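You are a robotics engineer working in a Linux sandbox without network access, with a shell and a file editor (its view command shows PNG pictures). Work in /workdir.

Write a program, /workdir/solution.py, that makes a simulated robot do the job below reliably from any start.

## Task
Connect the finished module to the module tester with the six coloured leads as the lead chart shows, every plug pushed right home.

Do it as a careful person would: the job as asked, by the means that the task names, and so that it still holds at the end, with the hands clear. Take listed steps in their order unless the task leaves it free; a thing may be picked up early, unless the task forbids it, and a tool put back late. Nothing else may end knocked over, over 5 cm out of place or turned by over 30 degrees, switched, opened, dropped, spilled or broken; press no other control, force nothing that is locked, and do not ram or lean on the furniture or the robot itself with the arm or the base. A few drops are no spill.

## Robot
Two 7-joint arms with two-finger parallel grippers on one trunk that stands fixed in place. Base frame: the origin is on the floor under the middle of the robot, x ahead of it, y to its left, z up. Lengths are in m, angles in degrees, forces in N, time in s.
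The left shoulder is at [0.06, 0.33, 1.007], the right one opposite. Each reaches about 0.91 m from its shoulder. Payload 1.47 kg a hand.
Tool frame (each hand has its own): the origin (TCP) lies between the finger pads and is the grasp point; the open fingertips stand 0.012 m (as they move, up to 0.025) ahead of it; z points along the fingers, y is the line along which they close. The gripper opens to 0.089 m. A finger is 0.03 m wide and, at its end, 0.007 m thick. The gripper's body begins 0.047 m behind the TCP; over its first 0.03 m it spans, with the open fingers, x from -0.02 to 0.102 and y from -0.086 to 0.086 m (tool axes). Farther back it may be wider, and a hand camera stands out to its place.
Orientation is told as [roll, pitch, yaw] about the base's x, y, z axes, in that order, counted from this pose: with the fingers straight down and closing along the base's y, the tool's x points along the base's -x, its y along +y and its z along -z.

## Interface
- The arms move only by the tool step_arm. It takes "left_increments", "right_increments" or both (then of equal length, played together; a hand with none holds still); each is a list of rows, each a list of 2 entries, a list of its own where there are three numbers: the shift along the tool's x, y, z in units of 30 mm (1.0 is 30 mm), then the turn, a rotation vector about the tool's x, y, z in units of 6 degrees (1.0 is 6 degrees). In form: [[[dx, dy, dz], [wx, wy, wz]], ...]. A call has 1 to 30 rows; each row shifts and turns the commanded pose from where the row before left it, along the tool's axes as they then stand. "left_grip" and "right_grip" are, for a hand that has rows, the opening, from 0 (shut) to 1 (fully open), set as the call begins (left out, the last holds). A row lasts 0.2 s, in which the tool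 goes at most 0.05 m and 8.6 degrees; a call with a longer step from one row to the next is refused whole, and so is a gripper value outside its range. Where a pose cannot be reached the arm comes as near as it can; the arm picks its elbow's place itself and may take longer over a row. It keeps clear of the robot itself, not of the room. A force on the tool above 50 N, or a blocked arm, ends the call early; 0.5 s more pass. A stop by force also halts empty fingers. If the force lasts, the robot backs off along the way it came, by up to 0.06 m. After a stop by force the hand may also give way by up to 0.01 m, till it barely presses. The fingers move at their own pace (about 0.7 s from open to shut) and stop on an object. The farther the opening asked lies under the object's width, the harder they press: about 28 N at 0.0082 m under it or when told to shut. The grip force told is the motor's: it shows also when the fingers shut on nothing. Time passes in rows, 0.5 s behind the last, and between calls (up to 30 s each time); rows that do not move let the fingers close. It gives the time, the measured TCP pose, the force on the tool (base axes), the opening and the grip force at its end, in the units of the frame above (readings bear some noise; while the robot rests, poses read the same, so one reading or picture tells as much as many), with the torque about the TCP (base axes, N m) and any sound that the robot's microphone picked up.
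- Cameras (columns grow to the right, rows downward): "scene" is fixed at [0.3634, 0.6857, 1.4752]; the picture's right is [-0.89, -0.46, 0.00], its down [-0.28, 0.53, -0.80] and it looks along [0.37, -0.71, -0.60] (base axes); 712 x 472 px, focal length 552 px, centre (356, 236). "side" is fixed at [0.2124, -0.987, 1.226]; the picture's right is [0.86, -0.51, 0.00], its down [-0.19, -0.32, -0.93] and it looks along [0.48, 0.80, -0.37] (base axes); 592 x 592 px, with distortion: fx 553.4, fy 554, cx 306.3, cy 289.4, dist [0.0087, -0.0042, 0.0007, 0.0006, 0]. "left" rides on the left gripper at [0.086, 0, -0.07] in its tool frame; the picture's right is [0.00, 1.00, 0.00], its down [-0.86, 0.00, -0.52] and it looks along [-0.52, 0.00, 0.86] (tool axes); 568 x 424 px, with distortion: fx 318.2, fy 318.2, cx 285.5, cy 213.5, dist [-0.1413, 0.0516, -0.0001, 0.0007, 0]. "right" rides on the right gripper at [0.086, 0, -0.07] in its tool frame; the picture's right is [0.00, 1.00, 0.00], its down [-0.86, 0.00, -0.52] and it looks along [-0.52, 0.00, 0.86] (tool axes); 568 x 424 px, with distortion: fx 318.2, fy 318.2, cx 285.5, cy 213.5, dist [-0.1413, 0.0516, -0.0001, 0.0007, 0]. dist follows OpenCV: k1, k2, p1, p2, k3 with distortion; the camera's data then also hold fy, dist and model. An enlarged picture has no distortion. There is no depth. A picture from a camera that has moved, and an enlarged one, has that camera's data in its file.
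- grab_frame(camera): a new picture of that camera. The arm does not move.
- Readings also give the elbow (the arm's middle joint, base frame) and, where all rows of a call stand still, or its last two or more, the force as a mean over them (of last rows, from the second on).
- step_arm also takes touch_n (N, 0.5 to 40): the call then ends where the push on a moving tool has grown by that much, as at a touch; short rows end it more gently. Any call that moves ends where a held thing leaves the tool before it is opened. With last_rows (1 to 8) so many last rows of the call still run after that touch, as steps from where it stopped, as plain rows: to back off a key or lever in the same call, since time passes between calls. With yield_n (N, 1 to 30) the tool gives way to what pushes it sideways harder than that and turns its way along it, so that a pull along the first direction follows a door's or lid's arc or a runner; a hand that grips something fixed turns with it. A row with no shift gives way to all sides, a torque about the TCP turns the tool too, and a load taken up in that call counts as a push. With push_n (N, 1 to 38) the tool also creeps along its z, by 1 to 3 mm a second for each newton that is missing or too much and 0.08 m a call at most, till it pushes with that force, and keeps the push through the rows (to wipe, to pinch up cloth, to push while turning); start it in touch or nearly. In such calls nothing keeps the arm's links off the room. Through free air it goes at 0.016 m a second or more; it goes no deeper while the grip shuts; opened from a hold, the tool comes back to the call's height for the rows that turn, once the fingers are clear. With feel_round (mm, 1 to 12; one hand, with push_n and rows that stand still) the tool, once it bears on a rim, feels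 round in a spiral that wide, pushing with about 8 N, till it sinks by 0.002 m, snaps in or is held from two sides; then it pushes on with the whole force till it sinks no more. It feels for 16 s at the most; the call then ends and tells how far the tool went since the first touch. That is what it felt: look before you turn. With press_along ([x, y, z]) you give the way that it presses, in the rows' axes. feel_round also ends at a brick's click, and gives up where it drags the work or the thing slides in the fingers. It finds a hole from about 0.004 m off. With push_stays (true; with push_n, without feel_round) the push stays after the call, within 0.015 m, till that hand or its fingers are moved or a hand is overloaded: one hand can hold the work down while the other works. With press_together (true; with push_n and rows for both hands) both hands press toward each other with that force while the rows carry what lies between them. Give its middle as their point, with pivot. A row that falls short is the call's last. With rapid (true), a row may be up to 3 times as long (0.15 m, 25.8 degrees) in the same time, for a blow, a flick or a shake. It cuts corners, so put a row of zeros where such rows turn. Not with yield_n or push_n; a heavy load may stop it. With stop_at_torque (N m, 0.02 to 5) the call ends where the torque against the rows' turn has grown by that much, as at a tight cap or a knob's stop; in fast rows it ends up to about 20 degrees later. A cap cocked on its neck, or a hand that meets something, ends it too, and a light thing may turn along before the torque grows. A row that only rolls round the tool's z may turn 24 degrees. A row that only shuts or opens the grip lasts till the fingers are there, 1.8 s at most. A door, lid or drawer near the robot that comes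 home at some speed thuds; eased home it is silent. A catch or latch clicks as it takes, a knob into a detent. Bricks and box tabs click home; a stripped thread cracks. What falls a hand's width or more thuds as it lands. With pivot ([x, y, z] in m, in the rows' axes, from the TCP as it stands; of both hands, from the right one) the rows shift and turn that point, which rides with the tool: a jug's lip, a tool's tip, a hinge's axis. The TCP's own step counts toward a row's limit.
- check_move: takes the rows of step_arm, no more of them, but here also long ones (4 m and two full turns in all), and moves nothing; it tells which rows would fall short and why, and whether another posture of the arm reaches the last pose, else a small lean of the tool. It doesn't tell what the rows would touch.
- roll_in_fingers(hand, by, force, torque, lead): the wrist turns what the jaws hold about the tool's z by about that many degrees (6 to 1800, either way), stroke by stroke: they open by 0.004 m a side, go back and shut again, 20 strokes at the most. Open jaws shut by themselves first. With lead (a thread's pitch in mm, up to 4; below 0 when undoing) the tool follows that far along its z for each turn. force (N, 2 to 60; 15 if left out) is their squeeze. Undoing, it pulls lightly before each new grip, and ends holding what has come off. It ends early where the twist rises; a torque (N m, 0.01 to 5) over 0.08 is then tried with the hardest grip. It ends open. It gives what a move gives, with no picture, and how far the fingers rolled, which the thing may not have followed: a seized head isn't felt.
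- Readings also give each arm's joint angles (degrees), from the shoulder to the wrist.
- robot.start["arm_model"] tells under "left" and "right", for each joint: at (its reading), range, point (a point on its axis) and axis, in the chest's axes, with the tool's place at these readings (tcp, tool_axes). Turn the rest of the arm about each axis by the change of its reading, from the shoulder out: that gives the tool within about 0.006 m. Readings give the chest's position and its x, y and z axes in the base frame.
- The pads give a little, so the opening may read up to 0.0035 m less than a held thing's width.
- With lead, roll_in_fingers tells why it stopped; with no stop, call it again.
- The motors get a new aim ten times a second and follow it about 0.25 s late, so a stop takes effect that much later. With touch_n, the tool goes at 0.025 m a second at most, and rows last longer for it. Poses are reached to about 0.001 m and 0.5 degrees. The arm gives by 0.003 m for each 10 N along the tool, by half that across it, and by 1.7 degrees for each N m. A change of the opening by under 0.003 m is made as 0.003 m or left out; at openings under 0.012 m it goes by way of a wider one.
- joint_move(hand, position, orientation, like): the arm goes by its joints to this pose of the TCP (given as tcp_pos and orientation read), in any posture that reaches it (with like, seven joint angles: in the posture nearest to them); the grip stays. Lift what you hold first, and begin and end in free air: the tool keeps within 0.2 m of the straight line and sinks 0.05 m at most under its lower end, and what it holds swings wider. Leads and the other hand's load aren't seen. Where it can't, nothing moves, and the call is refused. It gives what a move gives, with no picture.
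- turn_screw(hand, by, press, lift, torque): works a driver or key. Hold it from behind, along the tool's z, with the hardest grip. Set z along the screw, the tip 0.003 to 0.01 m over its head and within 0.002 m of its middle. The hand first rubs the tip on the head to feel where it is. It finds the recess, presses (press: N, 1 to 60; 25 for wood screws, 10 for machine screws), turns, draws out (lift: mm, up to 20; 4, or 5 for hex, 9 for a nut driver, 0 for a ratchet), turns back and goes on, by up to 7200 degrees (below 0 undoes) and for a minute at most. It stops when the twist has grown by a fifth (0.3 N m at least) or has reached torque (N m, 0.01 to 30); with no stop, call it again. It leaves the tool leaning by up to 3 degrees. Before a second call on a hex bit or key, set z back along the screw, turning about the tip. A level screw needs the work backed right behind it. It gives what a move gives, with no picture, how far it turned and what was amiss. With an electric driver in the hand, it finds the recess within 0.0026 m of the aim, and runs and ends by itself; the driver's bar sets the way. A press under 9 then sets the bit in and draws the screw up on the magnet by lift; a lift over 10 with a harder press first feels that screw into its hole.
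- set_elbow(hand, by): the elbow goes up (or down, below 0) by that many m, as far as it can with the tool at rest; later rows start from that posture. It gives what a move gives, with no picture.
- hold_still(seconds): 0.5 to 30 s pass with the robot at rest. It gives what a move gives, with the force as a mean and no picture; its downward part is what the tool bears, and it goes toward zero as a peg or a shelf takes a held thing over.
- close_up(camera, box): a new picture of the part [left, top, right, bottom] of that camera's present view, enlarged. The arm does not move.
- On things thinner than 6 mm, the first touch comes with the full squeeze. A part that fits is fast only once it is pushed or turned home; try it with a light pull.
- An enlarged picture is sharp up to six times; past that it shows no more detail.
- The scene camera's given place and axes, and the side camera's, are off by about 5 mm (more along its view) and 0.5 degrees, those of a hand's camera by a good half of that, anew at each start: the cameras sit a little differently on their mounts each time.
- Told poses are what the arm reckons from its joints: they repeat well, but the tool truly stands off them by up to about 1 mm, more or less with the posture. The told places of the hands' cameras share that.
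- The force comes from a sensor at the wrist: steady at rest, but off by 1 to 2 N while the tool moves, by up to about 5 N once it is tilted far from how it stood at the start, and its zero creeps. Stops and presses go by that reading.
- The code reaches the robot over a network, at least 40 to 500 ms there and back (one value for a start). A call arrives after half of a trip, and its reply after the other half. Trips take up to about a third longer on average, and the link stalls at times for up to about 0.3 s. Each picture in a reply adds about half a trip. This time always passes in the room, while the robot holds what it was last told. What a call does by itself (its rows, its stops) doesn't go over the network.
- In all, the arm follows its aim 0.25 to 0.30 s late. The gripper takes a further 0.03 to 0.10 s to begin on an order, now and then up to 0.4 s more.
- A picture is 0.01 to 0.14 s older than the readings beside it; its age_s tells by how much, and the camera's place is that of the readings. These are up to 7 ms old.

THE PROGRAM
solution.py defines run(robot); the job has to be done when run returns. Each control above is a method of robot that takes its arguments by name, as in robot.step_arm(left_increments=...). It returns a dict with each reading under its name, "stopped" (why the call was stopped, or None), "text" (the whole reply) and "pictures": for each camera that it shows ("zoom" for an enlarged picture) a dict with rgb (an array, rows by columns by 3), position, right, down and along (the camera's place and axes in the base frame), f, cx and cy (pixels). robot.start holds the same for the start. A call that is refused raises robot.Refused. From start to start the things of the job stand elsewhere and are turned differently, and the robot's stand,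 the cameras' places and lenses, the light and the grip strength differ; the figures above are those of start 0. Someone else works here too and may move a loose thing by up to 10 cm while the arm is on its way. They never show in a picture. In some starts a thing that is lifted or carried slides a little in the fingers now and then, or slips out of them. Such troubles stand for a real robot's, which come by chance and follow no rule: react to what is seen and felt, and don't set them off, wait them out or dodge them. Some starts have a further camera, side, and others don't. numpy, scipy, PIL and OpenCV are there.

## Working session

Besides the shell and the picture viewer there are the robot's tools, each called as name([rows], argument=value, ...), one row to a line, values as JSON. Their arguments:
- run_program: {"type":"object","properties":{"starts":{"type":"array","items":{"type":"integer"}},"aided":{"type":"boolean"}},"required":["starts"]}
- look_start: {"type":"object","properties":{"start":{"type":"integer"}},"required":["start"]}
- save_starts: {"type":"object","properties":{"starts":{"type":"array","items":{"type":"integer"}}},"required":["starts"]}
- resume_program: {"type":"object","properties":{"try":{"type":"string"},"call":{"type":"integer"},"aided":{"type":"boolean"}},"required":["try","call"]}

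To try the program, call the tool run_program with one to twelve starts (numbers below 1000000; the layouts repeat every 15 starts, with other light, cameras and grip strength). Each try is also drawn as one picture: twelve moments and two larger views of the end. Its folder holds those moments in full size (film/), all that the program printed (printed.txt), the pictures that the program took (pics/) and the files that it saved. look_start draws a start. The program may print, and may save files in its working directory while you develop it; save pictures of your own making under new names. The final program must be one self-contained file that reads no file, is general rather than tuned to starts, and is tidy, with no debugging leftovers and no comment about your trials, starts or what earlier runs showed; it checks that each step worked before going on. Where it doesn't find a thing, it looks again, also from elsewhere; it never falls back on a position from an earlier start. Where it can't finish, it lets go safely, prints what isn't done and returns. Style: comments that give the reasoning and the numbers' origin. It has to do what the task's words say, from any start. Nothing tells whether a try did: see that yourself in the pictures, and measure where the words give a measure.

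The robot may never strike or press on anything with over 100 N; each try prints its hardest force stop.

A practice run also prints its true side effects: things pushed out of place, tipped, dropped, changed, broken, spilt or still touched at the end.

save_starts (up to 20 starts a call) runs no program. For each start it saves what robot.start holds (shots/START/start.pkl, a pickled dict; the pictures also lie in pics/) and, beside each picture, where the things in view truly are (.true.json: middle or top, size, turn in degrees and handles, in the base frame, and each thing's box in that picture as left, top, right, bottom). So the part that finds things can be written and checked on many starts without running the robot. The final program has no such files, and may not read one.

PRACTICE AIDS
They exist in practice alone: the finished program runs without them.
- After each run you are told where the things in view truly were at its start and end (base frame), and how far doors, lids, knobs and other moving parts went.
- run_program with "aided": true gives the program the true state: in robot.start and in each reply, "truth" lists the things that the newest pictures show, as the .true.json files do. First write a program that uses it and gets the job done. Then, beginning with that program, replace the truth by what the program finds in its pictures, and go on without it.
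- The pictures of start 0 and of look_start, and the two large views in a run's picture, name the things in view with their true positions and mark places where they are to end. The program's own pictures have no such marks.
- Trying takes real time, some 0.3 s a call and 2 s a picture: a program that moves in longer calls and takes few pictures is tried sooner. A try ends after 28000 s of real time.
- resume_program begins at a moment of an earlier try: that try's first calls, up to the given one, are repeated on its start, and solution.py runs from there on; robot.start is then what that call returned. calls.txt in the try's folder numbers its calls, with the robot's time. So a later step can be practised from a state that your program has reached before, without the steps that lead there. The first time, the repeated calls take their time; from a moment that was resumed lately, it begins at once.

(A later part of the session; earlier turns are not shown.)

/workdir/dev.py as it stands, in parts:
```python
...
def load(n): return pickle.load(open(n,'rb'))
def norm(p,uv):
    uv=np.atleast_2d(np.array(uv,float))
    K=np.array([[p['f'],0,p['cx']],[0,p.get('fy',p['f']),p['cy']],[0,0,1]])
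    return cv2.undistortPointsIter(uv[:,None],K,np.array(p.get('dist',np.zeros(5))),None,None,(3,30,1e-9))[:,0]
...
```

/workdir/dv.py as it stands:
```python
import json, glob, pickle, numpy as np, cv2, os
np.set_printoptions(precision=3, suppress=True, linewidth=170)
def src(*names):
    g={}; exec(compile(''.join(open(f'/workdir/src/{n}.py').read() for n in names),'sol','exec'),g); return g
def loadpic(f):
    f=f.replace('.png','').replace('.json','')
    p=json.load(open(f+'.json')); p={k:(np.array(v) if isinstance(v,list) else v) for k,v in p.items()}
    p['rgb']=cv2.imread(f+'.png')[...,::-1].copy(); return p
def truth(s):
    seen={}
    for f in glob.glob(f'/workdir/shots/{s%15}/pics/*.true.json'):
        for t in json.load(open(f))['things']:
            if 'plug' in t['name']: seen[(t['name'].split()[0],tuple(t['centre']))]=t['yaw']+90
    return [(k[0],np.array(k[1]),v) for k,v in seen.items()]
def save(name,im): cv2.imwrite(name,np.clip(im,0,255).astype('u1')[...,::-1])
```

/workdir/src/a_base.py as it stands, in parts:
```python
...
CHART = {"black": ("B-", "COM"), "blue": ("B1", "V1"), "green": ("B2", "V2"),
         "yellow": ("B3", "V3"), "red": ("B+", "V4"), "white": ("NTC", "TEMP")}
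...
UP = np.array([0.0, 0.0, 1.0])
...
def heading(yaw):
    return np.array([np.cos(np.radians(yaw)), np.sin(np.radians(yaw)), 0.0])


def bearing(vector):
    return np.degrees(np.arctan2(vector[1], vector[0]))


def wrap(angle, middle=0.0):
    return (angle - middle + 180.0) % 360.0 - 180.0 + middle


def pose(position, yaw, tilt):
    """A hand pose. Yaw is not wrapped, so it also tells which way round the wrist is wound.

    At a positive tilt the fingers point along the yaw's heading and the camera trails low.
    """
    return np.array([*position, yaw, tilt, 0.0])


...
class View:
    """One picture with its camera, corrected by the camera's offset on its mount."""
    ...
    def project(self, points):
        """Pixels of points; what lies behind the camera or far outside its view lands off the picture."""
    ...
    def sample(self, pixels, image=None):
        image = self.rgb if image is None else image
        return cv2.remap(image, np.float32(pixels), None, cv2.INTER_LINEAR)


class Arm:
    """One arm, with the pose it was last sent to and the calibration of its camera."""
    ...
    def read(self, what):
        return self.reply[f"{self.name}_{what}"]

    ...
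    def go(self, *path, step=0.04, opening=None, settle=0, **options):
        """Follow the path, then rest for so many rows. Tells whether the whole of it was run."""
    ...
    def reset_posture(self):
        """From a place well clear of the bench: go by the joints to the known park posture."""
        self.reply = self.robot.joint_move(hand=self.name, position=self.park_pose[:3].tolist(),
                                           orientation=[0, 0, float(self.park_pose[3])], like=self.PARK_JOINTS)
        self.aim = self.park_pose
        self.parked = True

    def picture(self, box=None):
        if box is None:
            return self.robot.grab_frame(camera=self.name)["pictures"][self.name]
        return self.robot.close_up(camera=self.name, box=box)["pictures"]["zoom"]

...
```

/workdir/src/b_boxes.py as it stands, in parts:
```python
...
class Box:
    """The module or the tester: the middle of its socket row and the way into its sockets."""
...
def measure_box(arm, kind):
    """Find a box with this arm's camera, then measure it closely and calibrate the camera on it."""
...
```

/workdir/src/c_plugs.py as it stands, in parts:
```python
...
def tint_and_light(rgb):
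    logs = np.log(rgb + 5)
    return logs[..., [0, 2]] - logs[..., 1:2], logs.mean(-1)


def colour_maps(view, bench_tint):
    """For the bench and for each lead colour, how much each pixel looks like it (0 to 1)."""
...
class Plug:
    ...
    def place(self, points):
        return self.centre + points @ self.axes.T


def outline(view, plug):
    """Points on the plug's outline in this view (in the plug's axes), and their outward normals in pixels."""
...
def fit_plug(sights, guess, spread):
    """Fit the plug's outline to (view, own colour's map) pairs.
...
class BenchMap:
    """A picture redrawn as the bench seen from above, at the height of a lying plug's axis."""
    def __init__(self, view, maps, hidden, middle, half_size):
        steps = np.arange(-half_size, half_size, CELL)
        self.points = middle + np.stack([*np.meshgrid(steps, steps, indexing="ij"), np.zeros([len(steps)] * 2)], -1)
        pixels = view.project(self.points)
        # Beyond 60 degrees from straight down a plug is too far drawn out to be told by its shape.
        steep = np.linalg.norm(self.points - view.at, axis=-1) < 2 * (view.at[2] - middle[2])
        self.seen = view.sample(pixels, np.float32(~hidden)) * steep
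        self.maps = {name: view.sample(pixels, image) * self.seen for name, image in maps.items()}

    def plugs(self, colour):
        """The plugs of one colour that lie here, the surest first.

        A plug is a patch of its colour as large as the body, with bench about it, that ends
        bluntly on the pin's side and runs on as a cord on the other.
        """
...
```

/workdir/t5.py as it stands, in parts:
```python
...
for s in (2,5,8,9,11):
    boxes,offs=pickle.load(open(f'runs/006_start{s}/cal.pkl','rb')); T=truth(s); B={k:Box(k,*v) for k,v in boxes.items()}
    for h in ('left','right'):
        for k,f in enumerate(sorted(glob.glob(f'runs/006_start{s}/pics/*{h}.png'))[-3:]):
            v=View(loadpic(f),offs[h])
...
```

View /workdir/v/m.png

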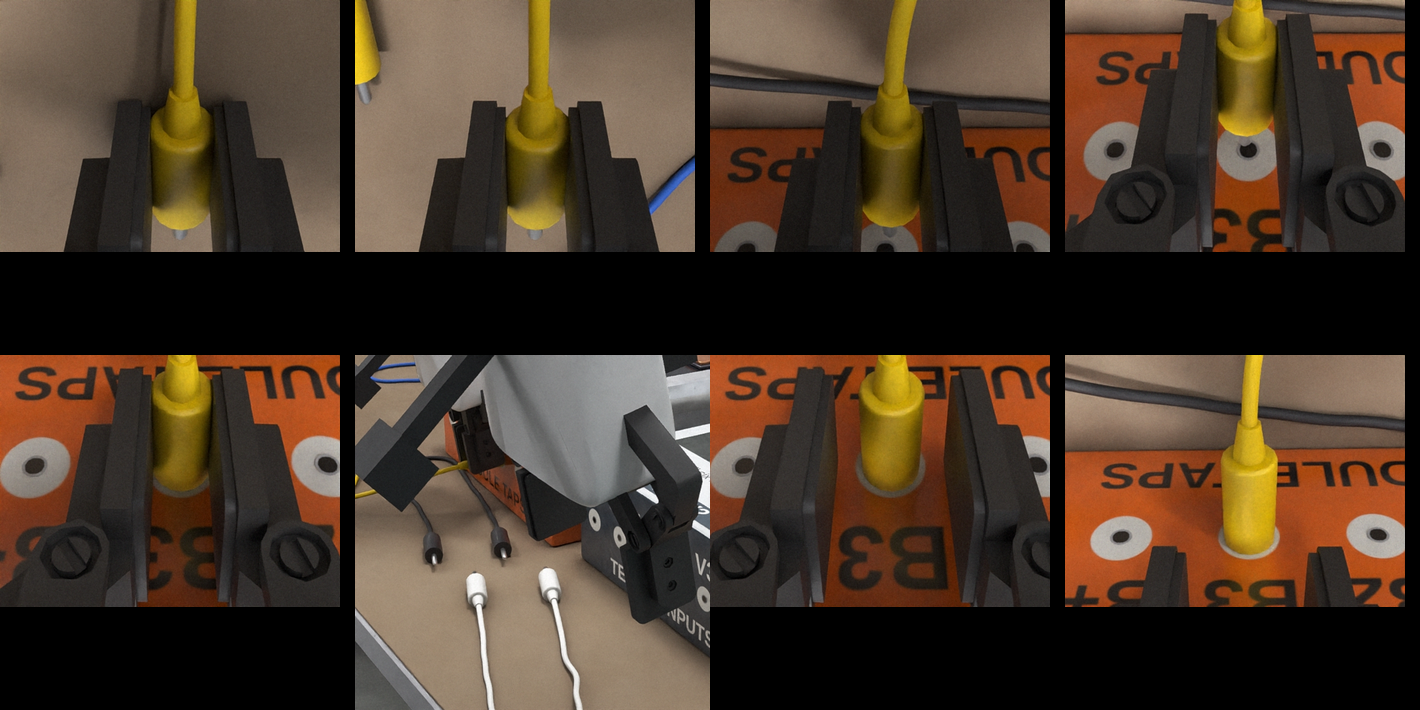

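```bash
cd /workdir; python - <<'E'
s=open('src/c_plugs.py').read()
s=s.replace('''        self.seen = view.sample(pixels, np.float32(~hidden)) * steep
        self.maps = {name: view.sample(pixels, image) * self.seen for name, image in maps.items()}
''','''        self.seen = view.sample(pixels, np.float32(~hidden)) * steep
        # The grey floor and the bench's metal rim would pass for black and white: keep to the brown top.
        top = np.uint8(cv2.blur(view.sample(pixels, maps["bench"]) * self.seen, (15, 15)) > 0.8)
        if top.any():
            cv2.fillConvexPoly(top, cv2.convexHull(cv2.findNonZero(top)), 1)
        self.maps = {name: view.sample(pixels, image) * self.seen * (top if name in ("black", "white") else 1)
                     for name, image in maps.items()}
''')
open('src/c_plugs.py','w').write(s)
E
cat > t6.py <<'E'
from dv import *
import time,sys
globals().update(src('a_base','b_boxes','c_plugs'))
def corners(b,d0,d1,w,h): return np.array([b.middle+d*b.inward+s*w*b.left+(z-0.045)*UP for d in (d0,d1) for s in (-1,1) for z in (0,h)])
good=[];bad=[];tiles=[]
for s in (2,5,8,9,11):
    boxes,offs=pickle.load(open(f'runs/006_start{s}/cal.pkl','rb')); T=truth(s); B={k:Box(k,*v) for k,v in boxes.items()}
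    for h in ('left','right'):
        for k,f in enumerate(sorted(glob.glob(f'runs/006_start{s}/pics/*{h}.png'))[-3:]):
            v=View(loadpic(f),offs[h])
            if k==0:
                X,Y=np.meshgrid(np.arange(.55,.64,.004),v.at[1]+np.arange(-.1,.1,.004)); bt=np.median(tint_and_light(v.sample(v.project(np.stack([X,Y,X*0+.74],-1))))[0].reshape(-1,2),0)
            maps=colour_maps(v,bt); hid=np.zeros(v.rgb.shape[:2],'u1')
            for c in (corners(B['tester'],0,.205,.118,.092),corners(B['module'],0,.04,.118,.085),corners(B['module'],0.04,.25,.115,.118)):
                cv2.fillConvexPoly(hid,cv2.convexHull(np.int32(v.project(c))),1)
            hid[265:,20:185]=1; hid[265:,395:560]=1
            mid=v.at+v.axes[:,2]*(0.7475-v.at[2])/v.axes[2,2]
            bm=BenchMap(v,maps,hid>0,mid,0.25)
            for c in CHART:
                for p in bm.plugs(c):
                    if p.centre[0]>0.96: continue
                    q,qual=fit_plug([(v,maps[c])],p,[.006,.004,.0005,12,2])
                    tt=[(np.linalg.norm(t[:2]-0.003*heading(y)[:2]-q.centre[:2]),wrap(q.yaw-y)) for cc,t,y in T if cc==c]
                    d,a=min(tt) if tt else (9,0)
                    txt=f'{c[:3]} {p.score:.2f} q{qual:.2f} {d*1000:.1f} {a:.0f}' if d<0.05 else f'{c[:3]} {p.score:.2f} q{qual:.2f} ?'
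                    px=v.project(q.centre); M=np.float32([[2,0,75-2*px[0]+.5],[0,2,75-2*px[1]+.5]])
                    im=cv2.warpAffine(v.rgb,M,(150,150),flags=cv2.INTER_CUBIC)
                    for u in v.project(q.place(outline(v,q)[0])): im[tuple(np.clip(np.round((u-px)*2+75.5).astype(int)[::-1],0,149))]=(255,0,255)
                    cv2.putText(im,txt,(1,10),0,0.36,(255,255,255),1); tiles.append((qual,im))
tiles.sort(key=lambda t:-t[0]); ims=[t[1] for t in tiles]; print(len(ims))
while len(ims)%12: ims.append(ims[0]*0)
save('v/m.png',np.vstack([np.hstack(ims[i:i+12]) for i in range(0,len(ims),12)]))
E
time python t6.py
```

```text
258
real	0m33.091s
user	0m43.348s
sys	0m0.929s
```

View /workdir/v/m.png

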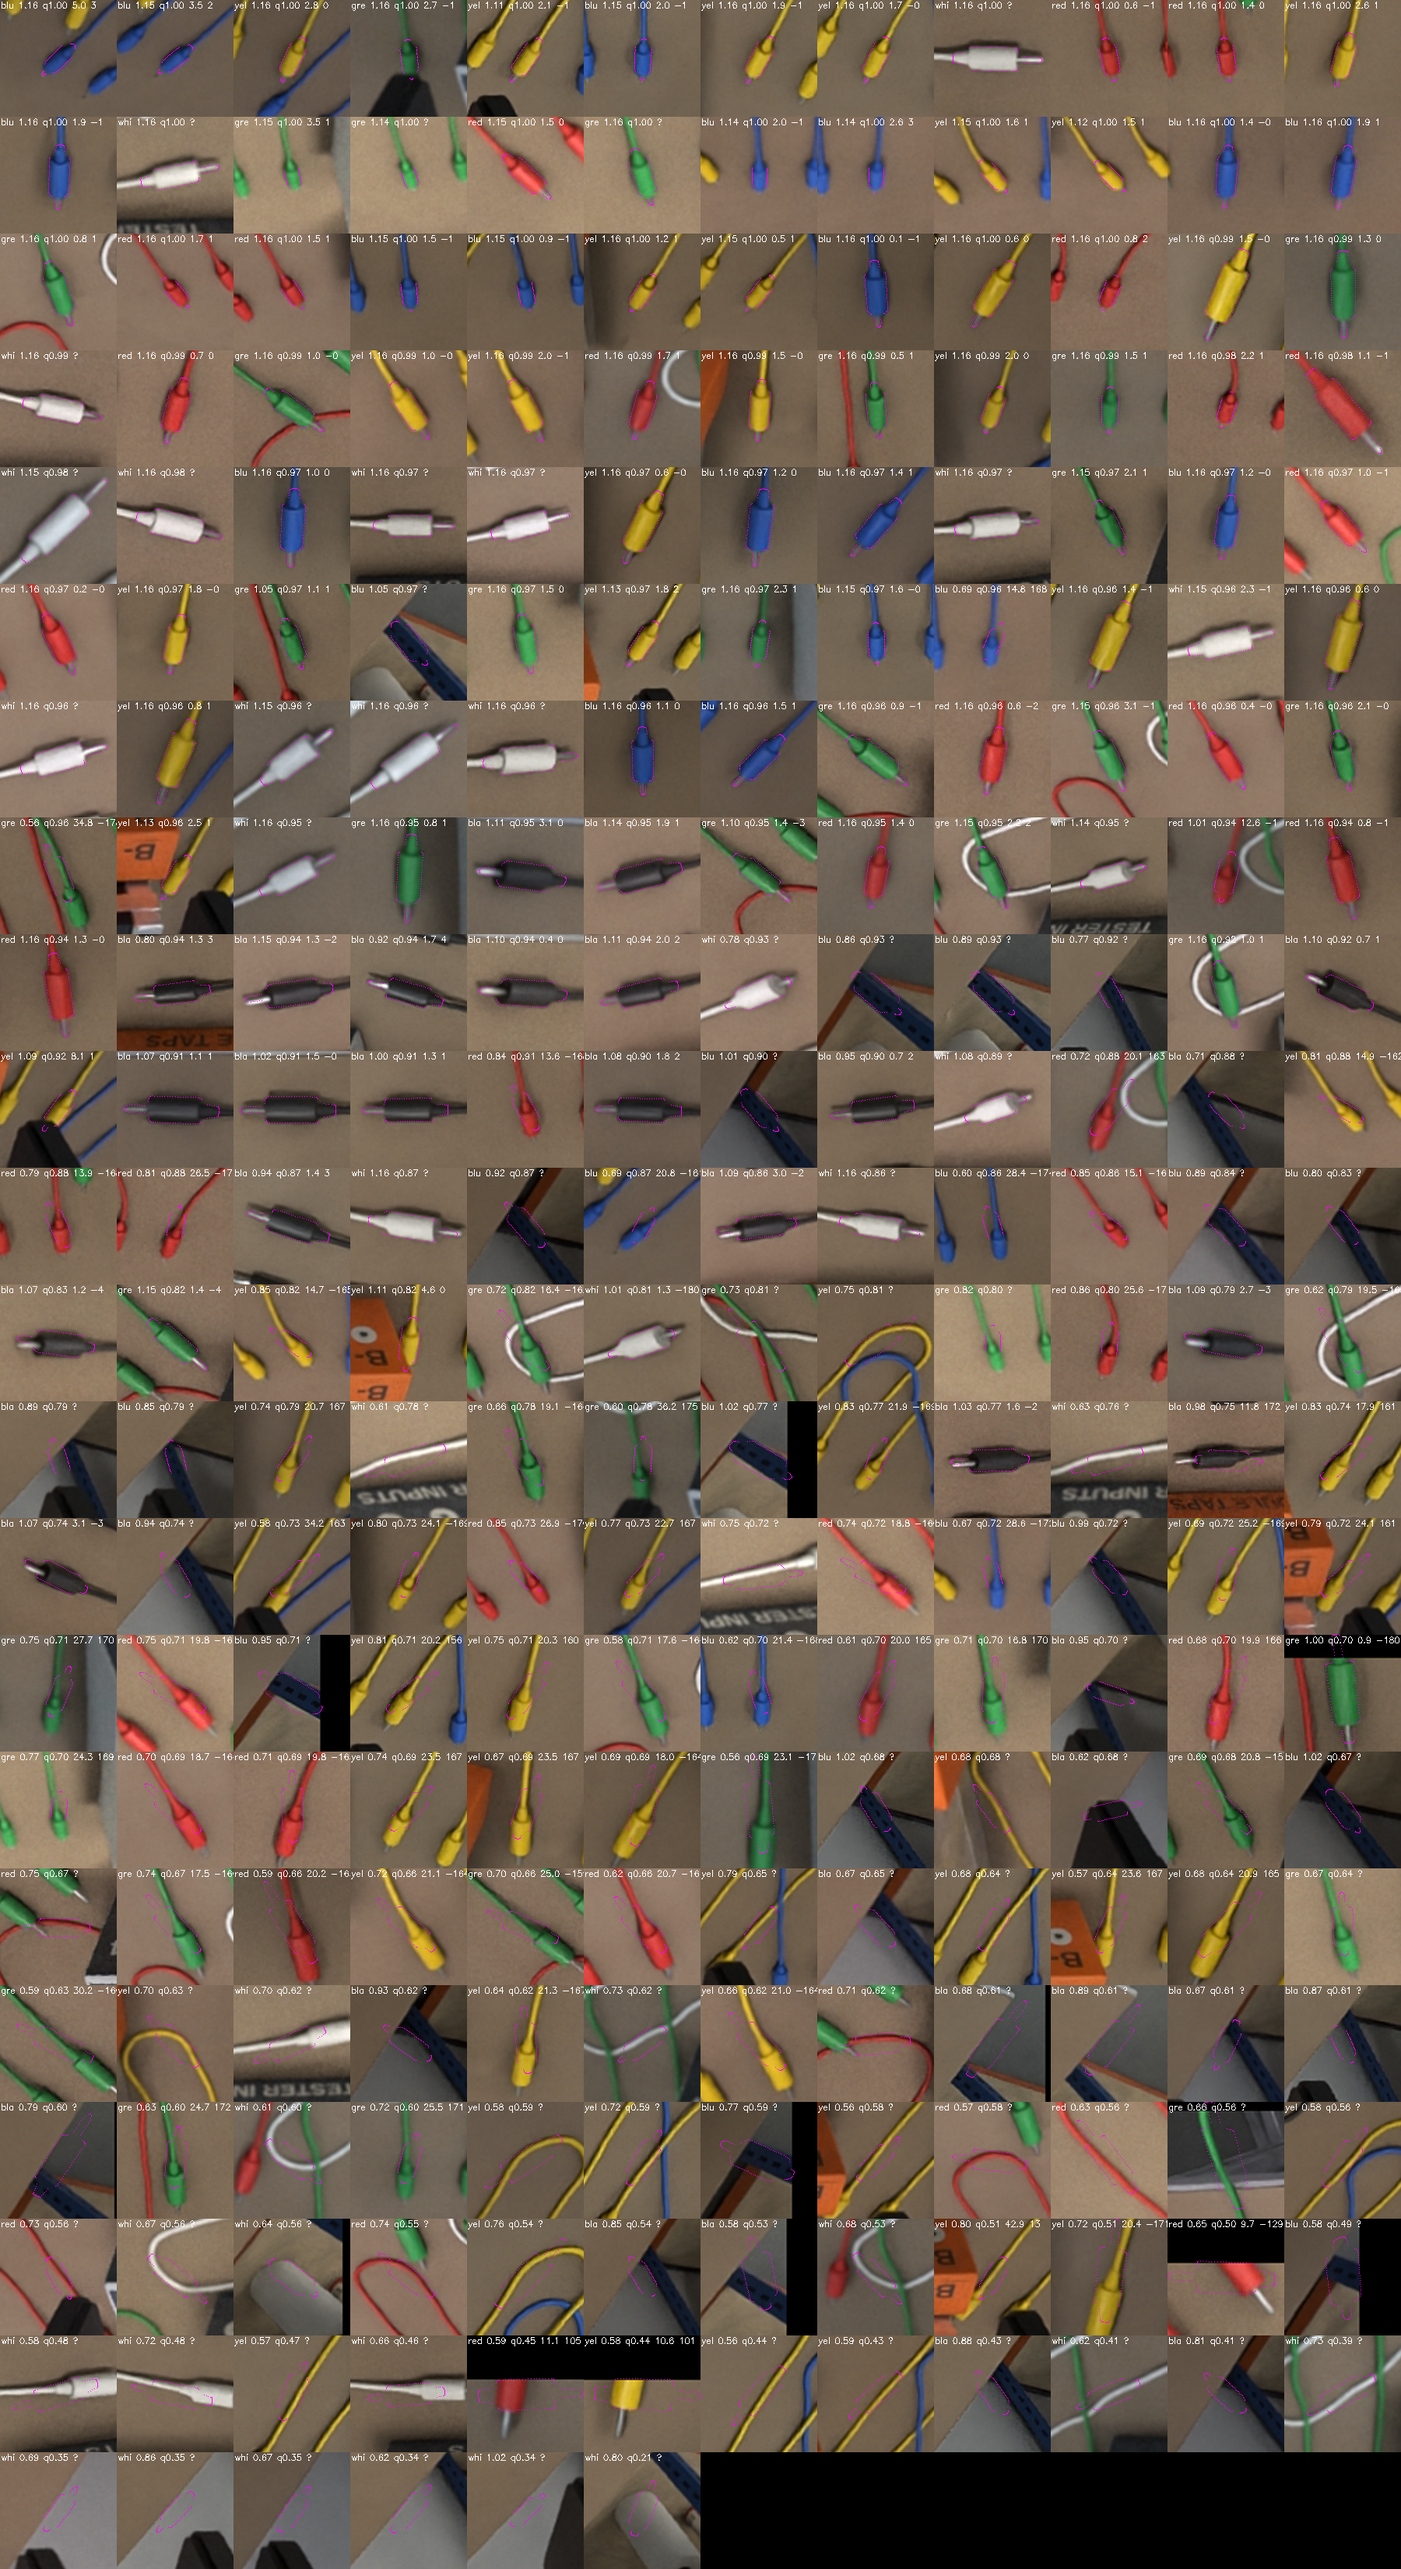

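```bash
cd /workdir; cat > src/t_survey.py <<'E'

def run(robot):
    import time, pickle
    arms=[Arm(robot,'left'),Arm(robot,'right')]
    for a in arms: a.reset_posture()
    boxes={}
    for a,kind in zip(arms,('module','tester')):
        b=boxes[kind]=measure_box(a,kind)
        for x,dy in ((0.60,0.0),(0.62,0.22),(0.83,0.24)):
            P=np.array([x,b.middle[1]+dy*a.side,0.99]); yaw=bearing(P-a.shoulder)+10*a.side
            if dy==0: yaw=0
            a.go(pose(P-0.06*heading(yaw),yaw,10),settle=2); a.picture()
        a.go(a.park_pose); a.reset_posture()
    pickle.dump(({k:(b.middle,b.yaw) for k,b in boxes.items()},{a.name:a.camera_offset for a in arms}),open('cal.pkl','wb'))
    a=arms[1]
    if 'side' in robot.start['pictures'] and abs(robot.start['left_tcp_pos'][0]-0.3845)<1e-3:
        a.go(pose([0.5,-0.45,1.0],-118,19),opening=0.026,settle=3)
        u=View(robot.start['pictures']['side'],np.zeros(6)).project(a.aim[:3]+0.04*UP)
        robot.close_up(camera='side',box=[int(u[0]-85),int(u[1]-85),int(u[0]+85),int(u[1]+85)])
        pickle.dump(a.aim,open('hand.pkl','wb'))
E
cat src/a_base.py src/b_boxes.py src/t_survey.py > solution.py
```

```text
(no output)
```

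run_program(starts=[0,1,3,4,6,7,10,12,13,14])

```text
start 0: the program ran to its end; ended at 62 s after 40 calls; force stops 0; side effects: none; picture: runs/007_start0/film.png
truly, at the start (base frame, m): black test lead middle [0.645, 0.029, 0.743]; black test plug middle [0.639, -0.101, 0.747], turned 160.0 degrees; black test plug middle [0.586, -0.082, 0.747], turned 160.0 degrees; blue test lead middle [0.79, 0.343, 0.743]; blue test plug middle [0.913, 0.308, 0.747], turned -119.0 degrees; blue test plug middle [0.887, 0.259, 0.747], turned -119.0 degrees; green test lead middle [0.614, -0.412, 0.745]; green test plug middle [0.74, -0.418, 0.747], turned -102.0 degrees; green test plug middle [0.73, -0.472, 0.747], turned -104.0 degrees; yellow test lead middle [0.608, 0.215, 0.743]; yellow test plug middle [0.734, 0.241, 0.747], turned -91.0 degrees; yellow test plug middle [0.733, 0.185, 0.747], turned -91.0 degrees; red test lead middle [0.721, -0.57, 0.743]; red test plug middle [0.84, -0.521, 0.747], turned -80.0 degrees; red test plug middle [0.849, -0.577, 0.747], turned -80.0 degrees; white test lead middle [0.566, -0.29, 0.744]
truly, at the end (base frame, m): black test lead middle [0.645, 0.029, 0.743]; black test plug middle [0.639, -0.101, 0.747], turned 160.0 degrees; black test plug middle [0.586, -0.082, 0.747], turned 160.0 degrees; blue test lead middle [0.79, 0.343, 0.743]; blue test plug middle [0.913, 0.308, 0.747], turned -119.0 degrees; blue test plug middle [0.887, 0.259, 0.747], turned -119.0 degrees; green test lead middle [0.614, -0.412, 0.745]; green test plug middle [0.74, -0.418, 0.747], turned -102.0 degrees; green test plug middle [0.73, -0.472, 0.747], turned -104.0 degrees; yellow test lead middle [0.608, 0.215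, 0.743]; yellow test plug middle [0.734, 0.241, 0.747], turned -91.0 degrees; yellow test plug middle [0.733, 0.185, 0.747], turned -91.0 degrees; red test lead middle [0.721, -0.57, 0.743]; red test plug middle [0.84, -0.521, 0.747], turned -80.0 degrees; red test plug middle [0.849, -0.577, 0.747], turned -80.0 degrees; white test lead middle [0.566, -0.29, 0.744]

start 1: the program ran to its end; ended at 51 s after 38 calls; force stops 0; side effects: none; picture: runs/007_start1/film.png
truly, at the start (base frame, m): black test lead middle [0.544, 0.189, 0.743]; black test plug middle [0.628, 0.092, 0.747], turned -151.0 degrees; black test plug middle [0.579, 0.066, 0.747], turned -151.0 degrees; blue test lead middle [0.639, 0.469, 0.743]; blue test plug middle [0.768, 0.469, 0.747], turned -103.0 degrees; blue test plug middle [0.755, 0.415, 0.747], turned -103.0 degrees; green test lead middle [0.712, -0.387, 0.743]; green test plug middle [0.827, -0.331, 0.747], turned -77.0 degrees; green test plug middle [0.84, -0.385, 0.747], turned -78.0 degrees; yellow test lead middle [0.683, 0.317, 0.743]; yellow test plug middle [0.805, 0.357, 0.747], turned -85.0 degrees; yellow test plug middle [0.81, 0.301, 0.747], turned -85.0 degrees; red test lead middle [0.635, -0.47, 0.743]; red test plug middle [0.752, -0.42, 0.747], turned -81.0 degrees; red test plug middle [0.763, -0.468, 0.747], turned -77.0 degrees; white test lead middle [0.575, -0.212, 0.743]
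truly, at the end (base frame, m): black test lead middle [0.544, 0.189, 0.743]; black test plug middle [0.628, 0.092, 0.747], turned -151.0 degrees; black test plug middle [0.579, 0.066, 0.747], turned -151.0 degrees; blue test lead middle [0.639, 0.469, 0.743]; blue test plug middle [0.768, 0.469, 0.747], turned -103.0 degrees; blue test plug middle [0.755, 0.415, 0.747], turned -103.0 degrees; green test lead middle [0.712, -0.387, 0.743]; green test plug middle [0.827, -0.331, 0.747], turned -77.0 degrees; green test plug middle [0.84, -0.385, 0.747], turned -78.0 degrees; yellow test lead middle [0.683, 0.317, 0.743]; yellow test plug middle [0.805, 0.357, 0.747], turned -85.0 degrees; yellow test plug middle [0.81, 0.301, 0.747], turned -85.0 degrees; red test lead middle [0.635, -0.47, 0.743]; red test plug middle [0.752, -0.42, 0.747], turned -81.0 degrees; red test plug middle [0.763, -0.468, 0.747], turned -77.0 degrees; white test lead middle [0.575, -0.212, 0.743]

start 3: the program ran to its end; ended at 68 s after 38 calls; force stops 0; side effects: none; picture: runs/007_start3/film.png
truly, at the start (base frame, m): black test lead middle [0.58, 0.213, 0.745]; black test plug middle [0.62, 0.089, 0.747], turned -175.0 degrees; black test plug middle [0.563, 0.087, 0.747], turned -171.0 degrees; blue test lead middle [0.757, 0.344, 0.743]; blue test plug middle [0.865, 0.33, 0.747], turned -86.0 degrees; blue test plug middle [0.869, 0.274, 0.747], turned -86.0 degrees; green test lead middle [0.669, -0.322, 0.743]; green test plug middle [0.783, -0.378, 0.747], turned -108.0 degrees; yellow test lead middle [0.629, 0.281, 0.743]; yellow test plug middle [0.747, 0.319, 0.747], turned -86.0 degrees; yellow test plug middle [0.76, 0.264, 0.747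], turned -86.0 degrees; red test lead middle [0.582, -0.5, 0.743]; red test plug middle [0.693, -0.436, 0.747], turned -73.0 degrees; red test plug middle [0.709, -0.49, 0.747], turned -73.0 degrees; white test lead middle [0.573, -0.157, 0.743]; white test plug middle [0.55, -0.03, 0.747], turned -2.0 degrees
truly, at the end (base frame, m): black test lead middle [0.58, 0.213, 0.745]; black test plug middle [0.62, 0.089, 0.747], turned -175.0 degrees; black test plug middle [0.563, 0.087, 0.747], turned -171.0 degrees; blue test lead middle [0.757, 0.344, 0.743]; blue test plug middle [0.865, 0.33, 0.747], turned -86.0 degrees; blue test plug middle [0.869, 0.274, 0.747], turned -86.0 degrees; green test lead middle [0.669, -0.322, 0.743]; green test plug middle [0.8, -0.324, 0.747], turned -108.0 degrees; green test plug middle [0.783, -0.378, 0.747], turned -108.0 degrees; yellow test lead middle [0.629, 0.281, 0.743]; yellow test plug middle [0.747, 0.319, 0.747], turned -86.0 degrees; yellow test plug middle [0.76, 0.264, 0.747], turned -86.0 degrees; red test lead middle [0.582, -0.5, 0.743]; red test plug middle [0.693, -0.436, 0.747], turned -73.0 degrees; red test plug middle [0.709, -0.49, 0.747], turned -73.0 degrees; white test lead middle [0.573, -0.157, 0.743]

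start 4: the program ran to its end; ended at 52 s after 38 calls; force stops 0; side effects: none; picture: runs/007_start4/film.png
truly, at the start (base frame, m): black test lead middle [0.609, 0.154, 0.743]; black test plug middle [0.639, 0.029, 0.747], turned -179.0 degrees; black test plug middle [0.583, 0.028, 0.747], turned -179.0 degrees; blue test lead middle [0.597, 0.326, 0.743]; blue test plug middle [0.689, 0.416, 0.747], turned -58.0 degrees; blue test plug middle [0.718, 0.369, 0.747], turned -58.0 degrees; green test lead middle [0.697, -0.378, 0.743]; green test plug middle [0.819, -0.338, 0.747], turned -84.0 degrees; green test plug middle [0.824, -0.393, 0.747], turned -84.0 degrees; yellow test lead middle [0.68, 0.325, 0.747]; yellow test plug middle [0.803, 0.359, 0.747], turned -89.0 degrees; yellow test plug middle [0.804, 0.304, 0.747], turned -89.0 degrees; red test lead middle [0.723, -0.455, 0.743]; red test plug middle [0.851, -0.446, 0.747], turned -99.0 degrees; red test plug middle [0.842, -0.501, 0.747], turned -99.0 degrees; white test lead middle [0.604, -0.248, 0.743]
truly, at the end (base frame, m): black test lead middle [0.609, 0.154, 0.743]; black test plug middle [0.639, 0.029, 0.747], turned -179.0 degrees; black test plug middle [0.583, 0.028, 0.747], turned -179.0 degrees; blue test lead middle [0.597, 0.326, 0.743]; blue test plug middle [0.689, 0.416, 0.747], turned -58.0 degrees; blue test plug middle [0.718, 0.369, 0.747], turned -58.0 degrees; green test lead middle [0.697, -0.378, 0.743]; green test plug middle [0.819, -0.338, 0.747], turned -84.0 degrees; green test plug middle [0.824, -0.393, 0.747], turned -84.0 degrees; yellow test lead middle [0.68, 0.325, 0.747]; yellow test plug middle [0.803, 0.359, 0.747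], turned -89.0 degrees; yellow test plug middle [0.804, 0.304, 0.747], turned -89.0 degrees; red test lead middle [0.723, -0.455, 0.743]; red test plug middle [0.851, -0.446, 0.747], turned -99.0 degrees; red test plug middle [0.842, -0.501, 0.747], turned -99.0 degrees; white test lead middle [0.604, -0.248, 0.743]

start 6: the program ran to its end; ended at 60 s after 38 calls; force stops 0; side effects: none; picture: runs/007_start6/film.png
truly, at the start (base frame, m): black test lead middle [0.639, 0.241, 0.743]; black test plug middle [0.619, 0.114, 0.747], turned 158.0 degrees; black test plug middle [0.567, 0.135, 0.747], turned 158.0 degrees; blue test lead middle [0.737, 0.469, 0.743]; blue test plug middle [0.824, 0.476, 0.747], turned -52.0 degrees; blue test plug middle [0.859, 0.432, 0.747], turned -52.0 degrees; green test lead middle [0.693, -0.257, 0.743]; green test plug middle [0.818, -0.228, 0.747], turned -90.0 degrees; green test plug middle [0.818, -0.284, 0.747], turned -90.0 degrees; yellow test lead middle [0.627, 0.42, 0.743]; yellow test plug middle [0.752, 0.447, 0.747], turned -92.0 degrees; yellow test plug middle [0.753, 0.394, 0.747], turned -89.0 degrees; red test lead middle [0.781, -0.325, 0.743]; red test plug middle [0.912, -0.34, 0.747], turned -124.0 degrees; red test plug middle [0.881, -0.387, 0.747], turned -124.0 degrees; white test lead middle [0.577, -0.125, 0.743]
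truly, at the end (base frame, m): black test lead middle [0.639, 0.241, 0.743]; black test plug middle [0.619, 0.114, 0.747], turned 158.0 degrees; black test plug middle [0.567, 0.135, 0.747], turned 158.0 degrees; blue test lead middle [0.737, 0.469, 0.743]; blue test plug middle [0.824, 0.476, 0.747], turned -52.0 degrees; blue test plug middle [0.859, 0.432, 0.747], turned -52.0 degrees; green test lead middle [0.693, -0.257, 0.743]; green test plug middle [0.818, -0.228, 0.747], turned -90.0 degrees; green test plug middle [0.818, -0.284, 0.747], turned -90.0 degrees; yellow test lead middle [0.627, 0.42, 0.743]; yellow test plug middle [0.752, 0.447, 0.747], turned -92.0 degrees; yellow test plug middle [0.753, 0.394, 0.747], turned -89.0 degrees; red test lead middle [0.781, -0.325, 0.743]; red test plug middle [0.912, -0.34, 0.747], turned -124.0 degrees; red test plug middle [0.881, -0.387, 0.747], turned -124.0 degrees; white test lead middle [0.577, -0.125, 0.743]

start 7: the program ran to its end; ended at 81 s after 38 calls; force stops 0; side effects: none; picture: runs/007_start7/film.png
truly, at the start (base frame, m): black test lead middle [0.597, 0.219, 0.744]; black test plug middle [0.634, 0.101, 0.747], turned -176.0 degrees; black test plug middle [0.579, 0.087, 0.747], turned -179.0 degrees; blue test lead middle [0.786, 0.271, 0.743]; blue test plug middle [0.89, 0.342, 0.747], turned -63.0 degrees; blue test plug middle [0.915, 0.291, 0.747], turned -63.0 degrees; green test lead middle [0.654, -0.342, 0.743]; green test plug middle [0.777, -0.378, 0.747], turned -92.0 degrees; yellow test lead middle [0.56, 0.345, 0.743]; yellow test plug middle [0.689, 0.338, 0.747], turned -106.0 degrees; yellow test plug middle [0.672, 0.287, 0.748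], turned -101.0 degrees; red test lead middle [0.583, -0.475, 0.743]; red test plug middle [0.701, -0.425, 0.747], turned -80.0 degrees; red test plug middle [0.711, -0.481, 0.747], turned -80.0 degrees; white test lead middle [0.583, -0.291, 0.744]; white test plug middle [0.554, -0.165, 0.747], turned 0.0 degrees
truly, at the end (base frame, m): black test lead middle [0.597, 0.219, 0.744]; black test plug middle [0.634, 0.101, 0.747], turned -176.0 degrees; black test plug middle [0.579, 0.087, 0.747], turned -179.0 degrees; blue test lead middle [0.786, 0.271, 0.743]; blue test plug middle [0.89, 0.342, 0.747], turned -63.0 degrees; blue test plug middle [0.915, 0.291, 0.747], turned -63.0 degrees; green test lead middle [0.654, -0.342, 0.743]; green test plug middle [0.781, -0.323, 0.747], turned -94.0 degrees; green test plug middle [0.777, -0.378, 0.747], turned -92.0 degrees; yellow test lead middle [0.56, 0.345, 0.743]; yellow test plug middle [0.689, 0.338, 0.747], turned -106.0 degrees; yellow test plug middle [0.672, 0.287, 0.748], turned -101.0 degrees; red test lead middle [0.583, -0.475, 0.743]; red test plug middle [0.701, -0.425, 0.747], turned -80.0 degrees; red test plug middle [0.711, -0.481, 0.747], turned -80.0 degrees; white test lead middle [0.583, -0.291, 0.744]

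start 10: the program ran to its end; ended at 70 s after 38 calls; force stops 0; side effects: none; picture: runs/007_start10/film.png
truly, at the start (base frame, m): black test lead middle [0.557, 0.082, 0.743]; black test plug middle [0.594, -0.041, 0.747], turned -176.0 degrees; black test plug middle [0.538, -0.045, 0.747], turned -176.0 degrees; blue test lead middle [0.663, 0.364, 0.744]; blue test plug middle [0.786, 0.404, 0.747], turned -83.0 degrees; blue test plug middle [0.789, 0.349, 0.748], turned -86.0 degrees; green test lead middle [0.715, -0.38, 0.743]; green test plug middle [0.844, -0.385, 0.747], turned -105.0 degrees; green test plug middle [0.829, -0.44, 0.747], turned -105.0 degrees; yellow test lead middle [0.751, 0.301, 0.743]; yellow test plug middle [0.876, 0.271, 0.747], turned -116.0 degrees; yellow test plug middle [0.851, 0.22, 0.747], turned -117.0 degrees; red test lead middle [0.638, -0.466, 0.743]; red test plug middle [0.764, -0.49, 0.747], turned -113.0 degrees; red test plug middle [0.741, -0.542, 0.747], turned -113.0 degrees; white test lead middle [0.563, -0.287, 0.743]
truly, at the end (base frame, m): black test lead middle [0.557, 0.082, 0.743]; black test plug middle [0.594, -0.041, 0.747], turned -176.0 degrees; black test plug middle [0.538, -0.045, 0.747], turned -176.0 degrees; blue test lead middle [0.663, 0.364, 0.744]; blue test plug middle [0.786, 0.404, 0.747], turned -83.0 degrees; blue test plug middle [0.789, 0.349, 0.748], turned -86.0 degrees; green test lead middle [0.715, -0.38, 0.743]; green test plug middle [0.844, -0.385, 0.747], turned -105.0 degrees; green test plug middle [0.829, -0.44, 0.747], turned -105.0 degrees; yellow test lead middle [0.751, 0.301, 0.743]; yellow test plug middle [0.876,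 0.271, 0.747], turned -116.0 degrees; yellow test plug middle [0.851, 0.22, 0.747], turned -117.0 degrees; red test lead middle [0.638, -0.466, 0.743]; red test plug middle [0.764, -0.49, 0.747], turned -113.0 degrees; red test plug middle [0.741, -0.542, 0.747], turned -113.0 degrees; white test lead middle [0.563, -0.287, 0.743]

start 12: the program ran to its end; ended at 65 s after 40 calls; force stops 0; side effects: none; picture: runs/007_start12/film.png
truly, at the start (base frame, m): black test lead middle [0.623, 0.154, 0.743]; black test plug middle [0.599, 0.028, 0.747], turned 157.0 degrees; black test plug middle [0.547, 0.05, 0.747], turned 157.0 degrees; blue test lead middle [0.559, 0.431, 0.743]; blue test plug middle [0.683, 0.462, 0.747], turned -89.0 degrees; blue test plug middle [0.684, 0.406, 0.747], turned -89.0 degrees; green test lead middle [0.728, -0.406, 0.743]; green test plug middle [0.844, -0.354, 0.747], turned -75.0 degrees; green test plug middle [0.859, -0.408, 0.747], turned -75.0 degrees; yellow test lead middle [0.551, 0.311, 0.743]; yellow test plug middle [0.678, 0.332, 0.747], turned -93.0 degrees; yellow test plug middle [0.675, 0.277, 0.747], turned -93.0 degrees; red test lead middle [0.608, -0.494, 0.743]; red test plug middle [0.728, -0.447, 0.747], turned -81.0 degrees; red test plug middle [0.736, -0.502, 0.747], turned -81.0 degrees; white test lead middle [0.537, -0.225, 0.743]
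truly, at the end (base frame, m): black test lead middle [0.623, 0.154, 0.743]; black test plug middle [0.599, 0.028, 0.747], turned 157.0 degrees; black test plug middle [0.547, 0.05, 0.747], turned 157.0 degrees; blue test lead middle [0.559, 0.431, 0.743]; blue test plug middle [0.683, 0.462, 0.747], turned -89.0 degrees; blue test plug middle [0.684, 0.406, 0.747], turned -89.0 degrees; green test lead middle [0.728, -0.406, 0.743]; green test plug middle [0.844, -0.354, 0.747], turned -75.0 degrees; green test plug middle [0.859, -0.408, 0.747], turned -75.0 degrees; yellow test lead middle [0.551, 0.311, 0.743]; yellow test plug middle [0.678, 0.332, 0.747], turned -93.0 degrees; yellow test plug middle [0.675, 0.277, 0.747], turned -93.0 degrees; red test lead middle [0.608, -0.494, 0.743]; red test plug middle [0.728, -0.447, 0.747], turned -81.0 degrees; red test plug middle [0.736, -0.502, 0.747], turned -81.0 degrees; white test lead middle [0.537, -0.225, 0.743]

start 13: the program ran to its end; ended at 66 s after 38 calls; force stops 0; side effects: none; picture: runs/007_start13/film.png
truly, at the start (base frame, m): black test lead middle [0.505, 0.018, 0.738]; black test plug middle [0.589, -0.079, 0.747], turned -152.0 degrees; black test plug middle [0.539, -0.105, 0.747], turned -152.0 degrees; blue test lead middle [0.771, 0.29, 0.743]; blue test plug middle [0.897, 0.315, 0.747], turned -91.0 degrees; blue test plug middle [0.896, 0.259, 0.747], turned -92.0 degrees; green test lead middle [0.652, -0.458, 0.743]; green test plug middle [0.776, -0.424, 0.747], turned -87.0 degrees; green test plug middle [0.779, -0.48, 0.747], turned -87.0 degrees; yellow test lead middle [0.581, 0.137, 0.743]; yellow test plug middle [0.679, 0.22, 0.747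], turned -62.0 degrees; yellow test plug middle [0.705, 0.171, 0.747], turned -62.0 degrees; red test lead middle [0.692, -0.61, 0.743]; red test plug middle [0.801, -0.543, 0.747], turned -71.0 degrees; red test plug middle [0.82, -0.596, 0.747], turned -71.0 degrees; white test lead middle [0.557, -0.358, 0.743]
truly, at the end (base frame, m): black test lead middle [0.505, 0.018, 0.738]; black test plug middle [0.589, -0.079, 0.747], turned -152.0 degrees; black test plug middle [0.539, -0.105, 0.747], turned -152.0 degrees; blue test lead middle [0.771, 0.29, 0.743]; blue test plug middle [0.897, 0.315, 0.747], turned -91.0 degrees; blue test plug middle [0.896, 0.259, 0.747], turned -92.0 degrees; green test lead middle [0.652, -0.458, 0.743]; green test plug middle [0.776, -0.424, 0.747], turned -87.0 degrees; green test plug middle [0.779, -0.48, 0.747], turned -87.0 degrees; yellow test lead middle [0.581, 0.137, 0.743]; yellow test plug middle [0.679, 0.22, 0.747], turned -62.0 degrees; yellow test plug middle [0.705, 0.171, 0.747], turned -62.0 degrees; red test lead middle [0.692, -0.61, 0.743]; red test plug middle [0.801, -0.543, 0.747], turned -71.0 degrees; red test plug middle [0.82, -0.596, 0.747], turned -71.0 degrees; white test lead middle [0.557, -0.358, 0.743]

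start 14: the program ran to its end; ended at 73 s after 38 calls; force stops 0; side effects: none; picture: runs/007_start14/film.png
truly, at the start (base frame, m): black test lead middle [0.589, 0.272, 0.743]; black test plug middle [0.594, 0.155, 0.747], turned 157.0 degrees; black test plug middle [0.542, 0.177, 0.747], turned 157.0 degrees; blue test lead middle [0.652, 0.529, 0.743]; blue test plug middle [0.781, 0.525, 0.747], turned -105.0 degrees; blue test plug middle [0.767, 0.471, 0.747], turned -105.0 degrees; green test lead middle [0.748, -0.31, 0.743]; green test plug middle [0.865, -0.256, 0.747], turned -77.0 degrees; green test plug middle [0.877, -0.311, 0.747], turned -78.0 degrees; yellow test lead middle [0.66, 0.378, 0.743]; yellow test plug middle [0.779, 0.429, 0.747], turned -79.0 degrees; yellow test plug middle [0.789, 0.374, 0.747], turned -79.0 degrees; red test lead middle [0.609, -0.447, 0.743]; red test plug middle [0.714, -0.372, 0.747], turned -67.0 degrees; red test plug middle [0.736, -0.424, 0.747], turned -67.0 degrees; white test lead middle [0.566, -0.132, 0.743]
truly, at the end (base frame, m): black test lead middle [0.589, 0.272, 0.743]; black test plug middle [0.594, 0.155, 0.747], turned 157.0 degrees; black test plug middle [0.542, 0.177, 0.747], turned 157.0 degrees; blue test lead middle [0.652, 0.529, 0.743]; blue test plug middle [0.781, 0.525, 0.747], turned -105.0 degrees; blue test plug middle [0.767, 0.471, 0.747], turned -105.0 degrees; green test lead middle [0.748, -0.31, 0.743]; green test plug middle [0.865, -0.256, 0.747], turned -77.0 degrees; green test plug middle [0.877, -0.311, 0.747], turned -78.0 degrees; yellow test lead middle [0.66, 0.378, 0.743]; yellow test plug middle [0.779, 0.429, 0.747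], turned -79.0 degrees; yellow test plug middle [0.789, 0.374, 0.747], turned -79.0 degrees; red test lead middle [0.609, -0.447, 0.743]; red test plug middle [0.714, -0.372, 0.747], turned -67.0 degrees; red test plug middle [0.736, -0.424, 0.747], turned -67.0 degrees; white test lead middle [0.566, -0.132, 0.743]
```

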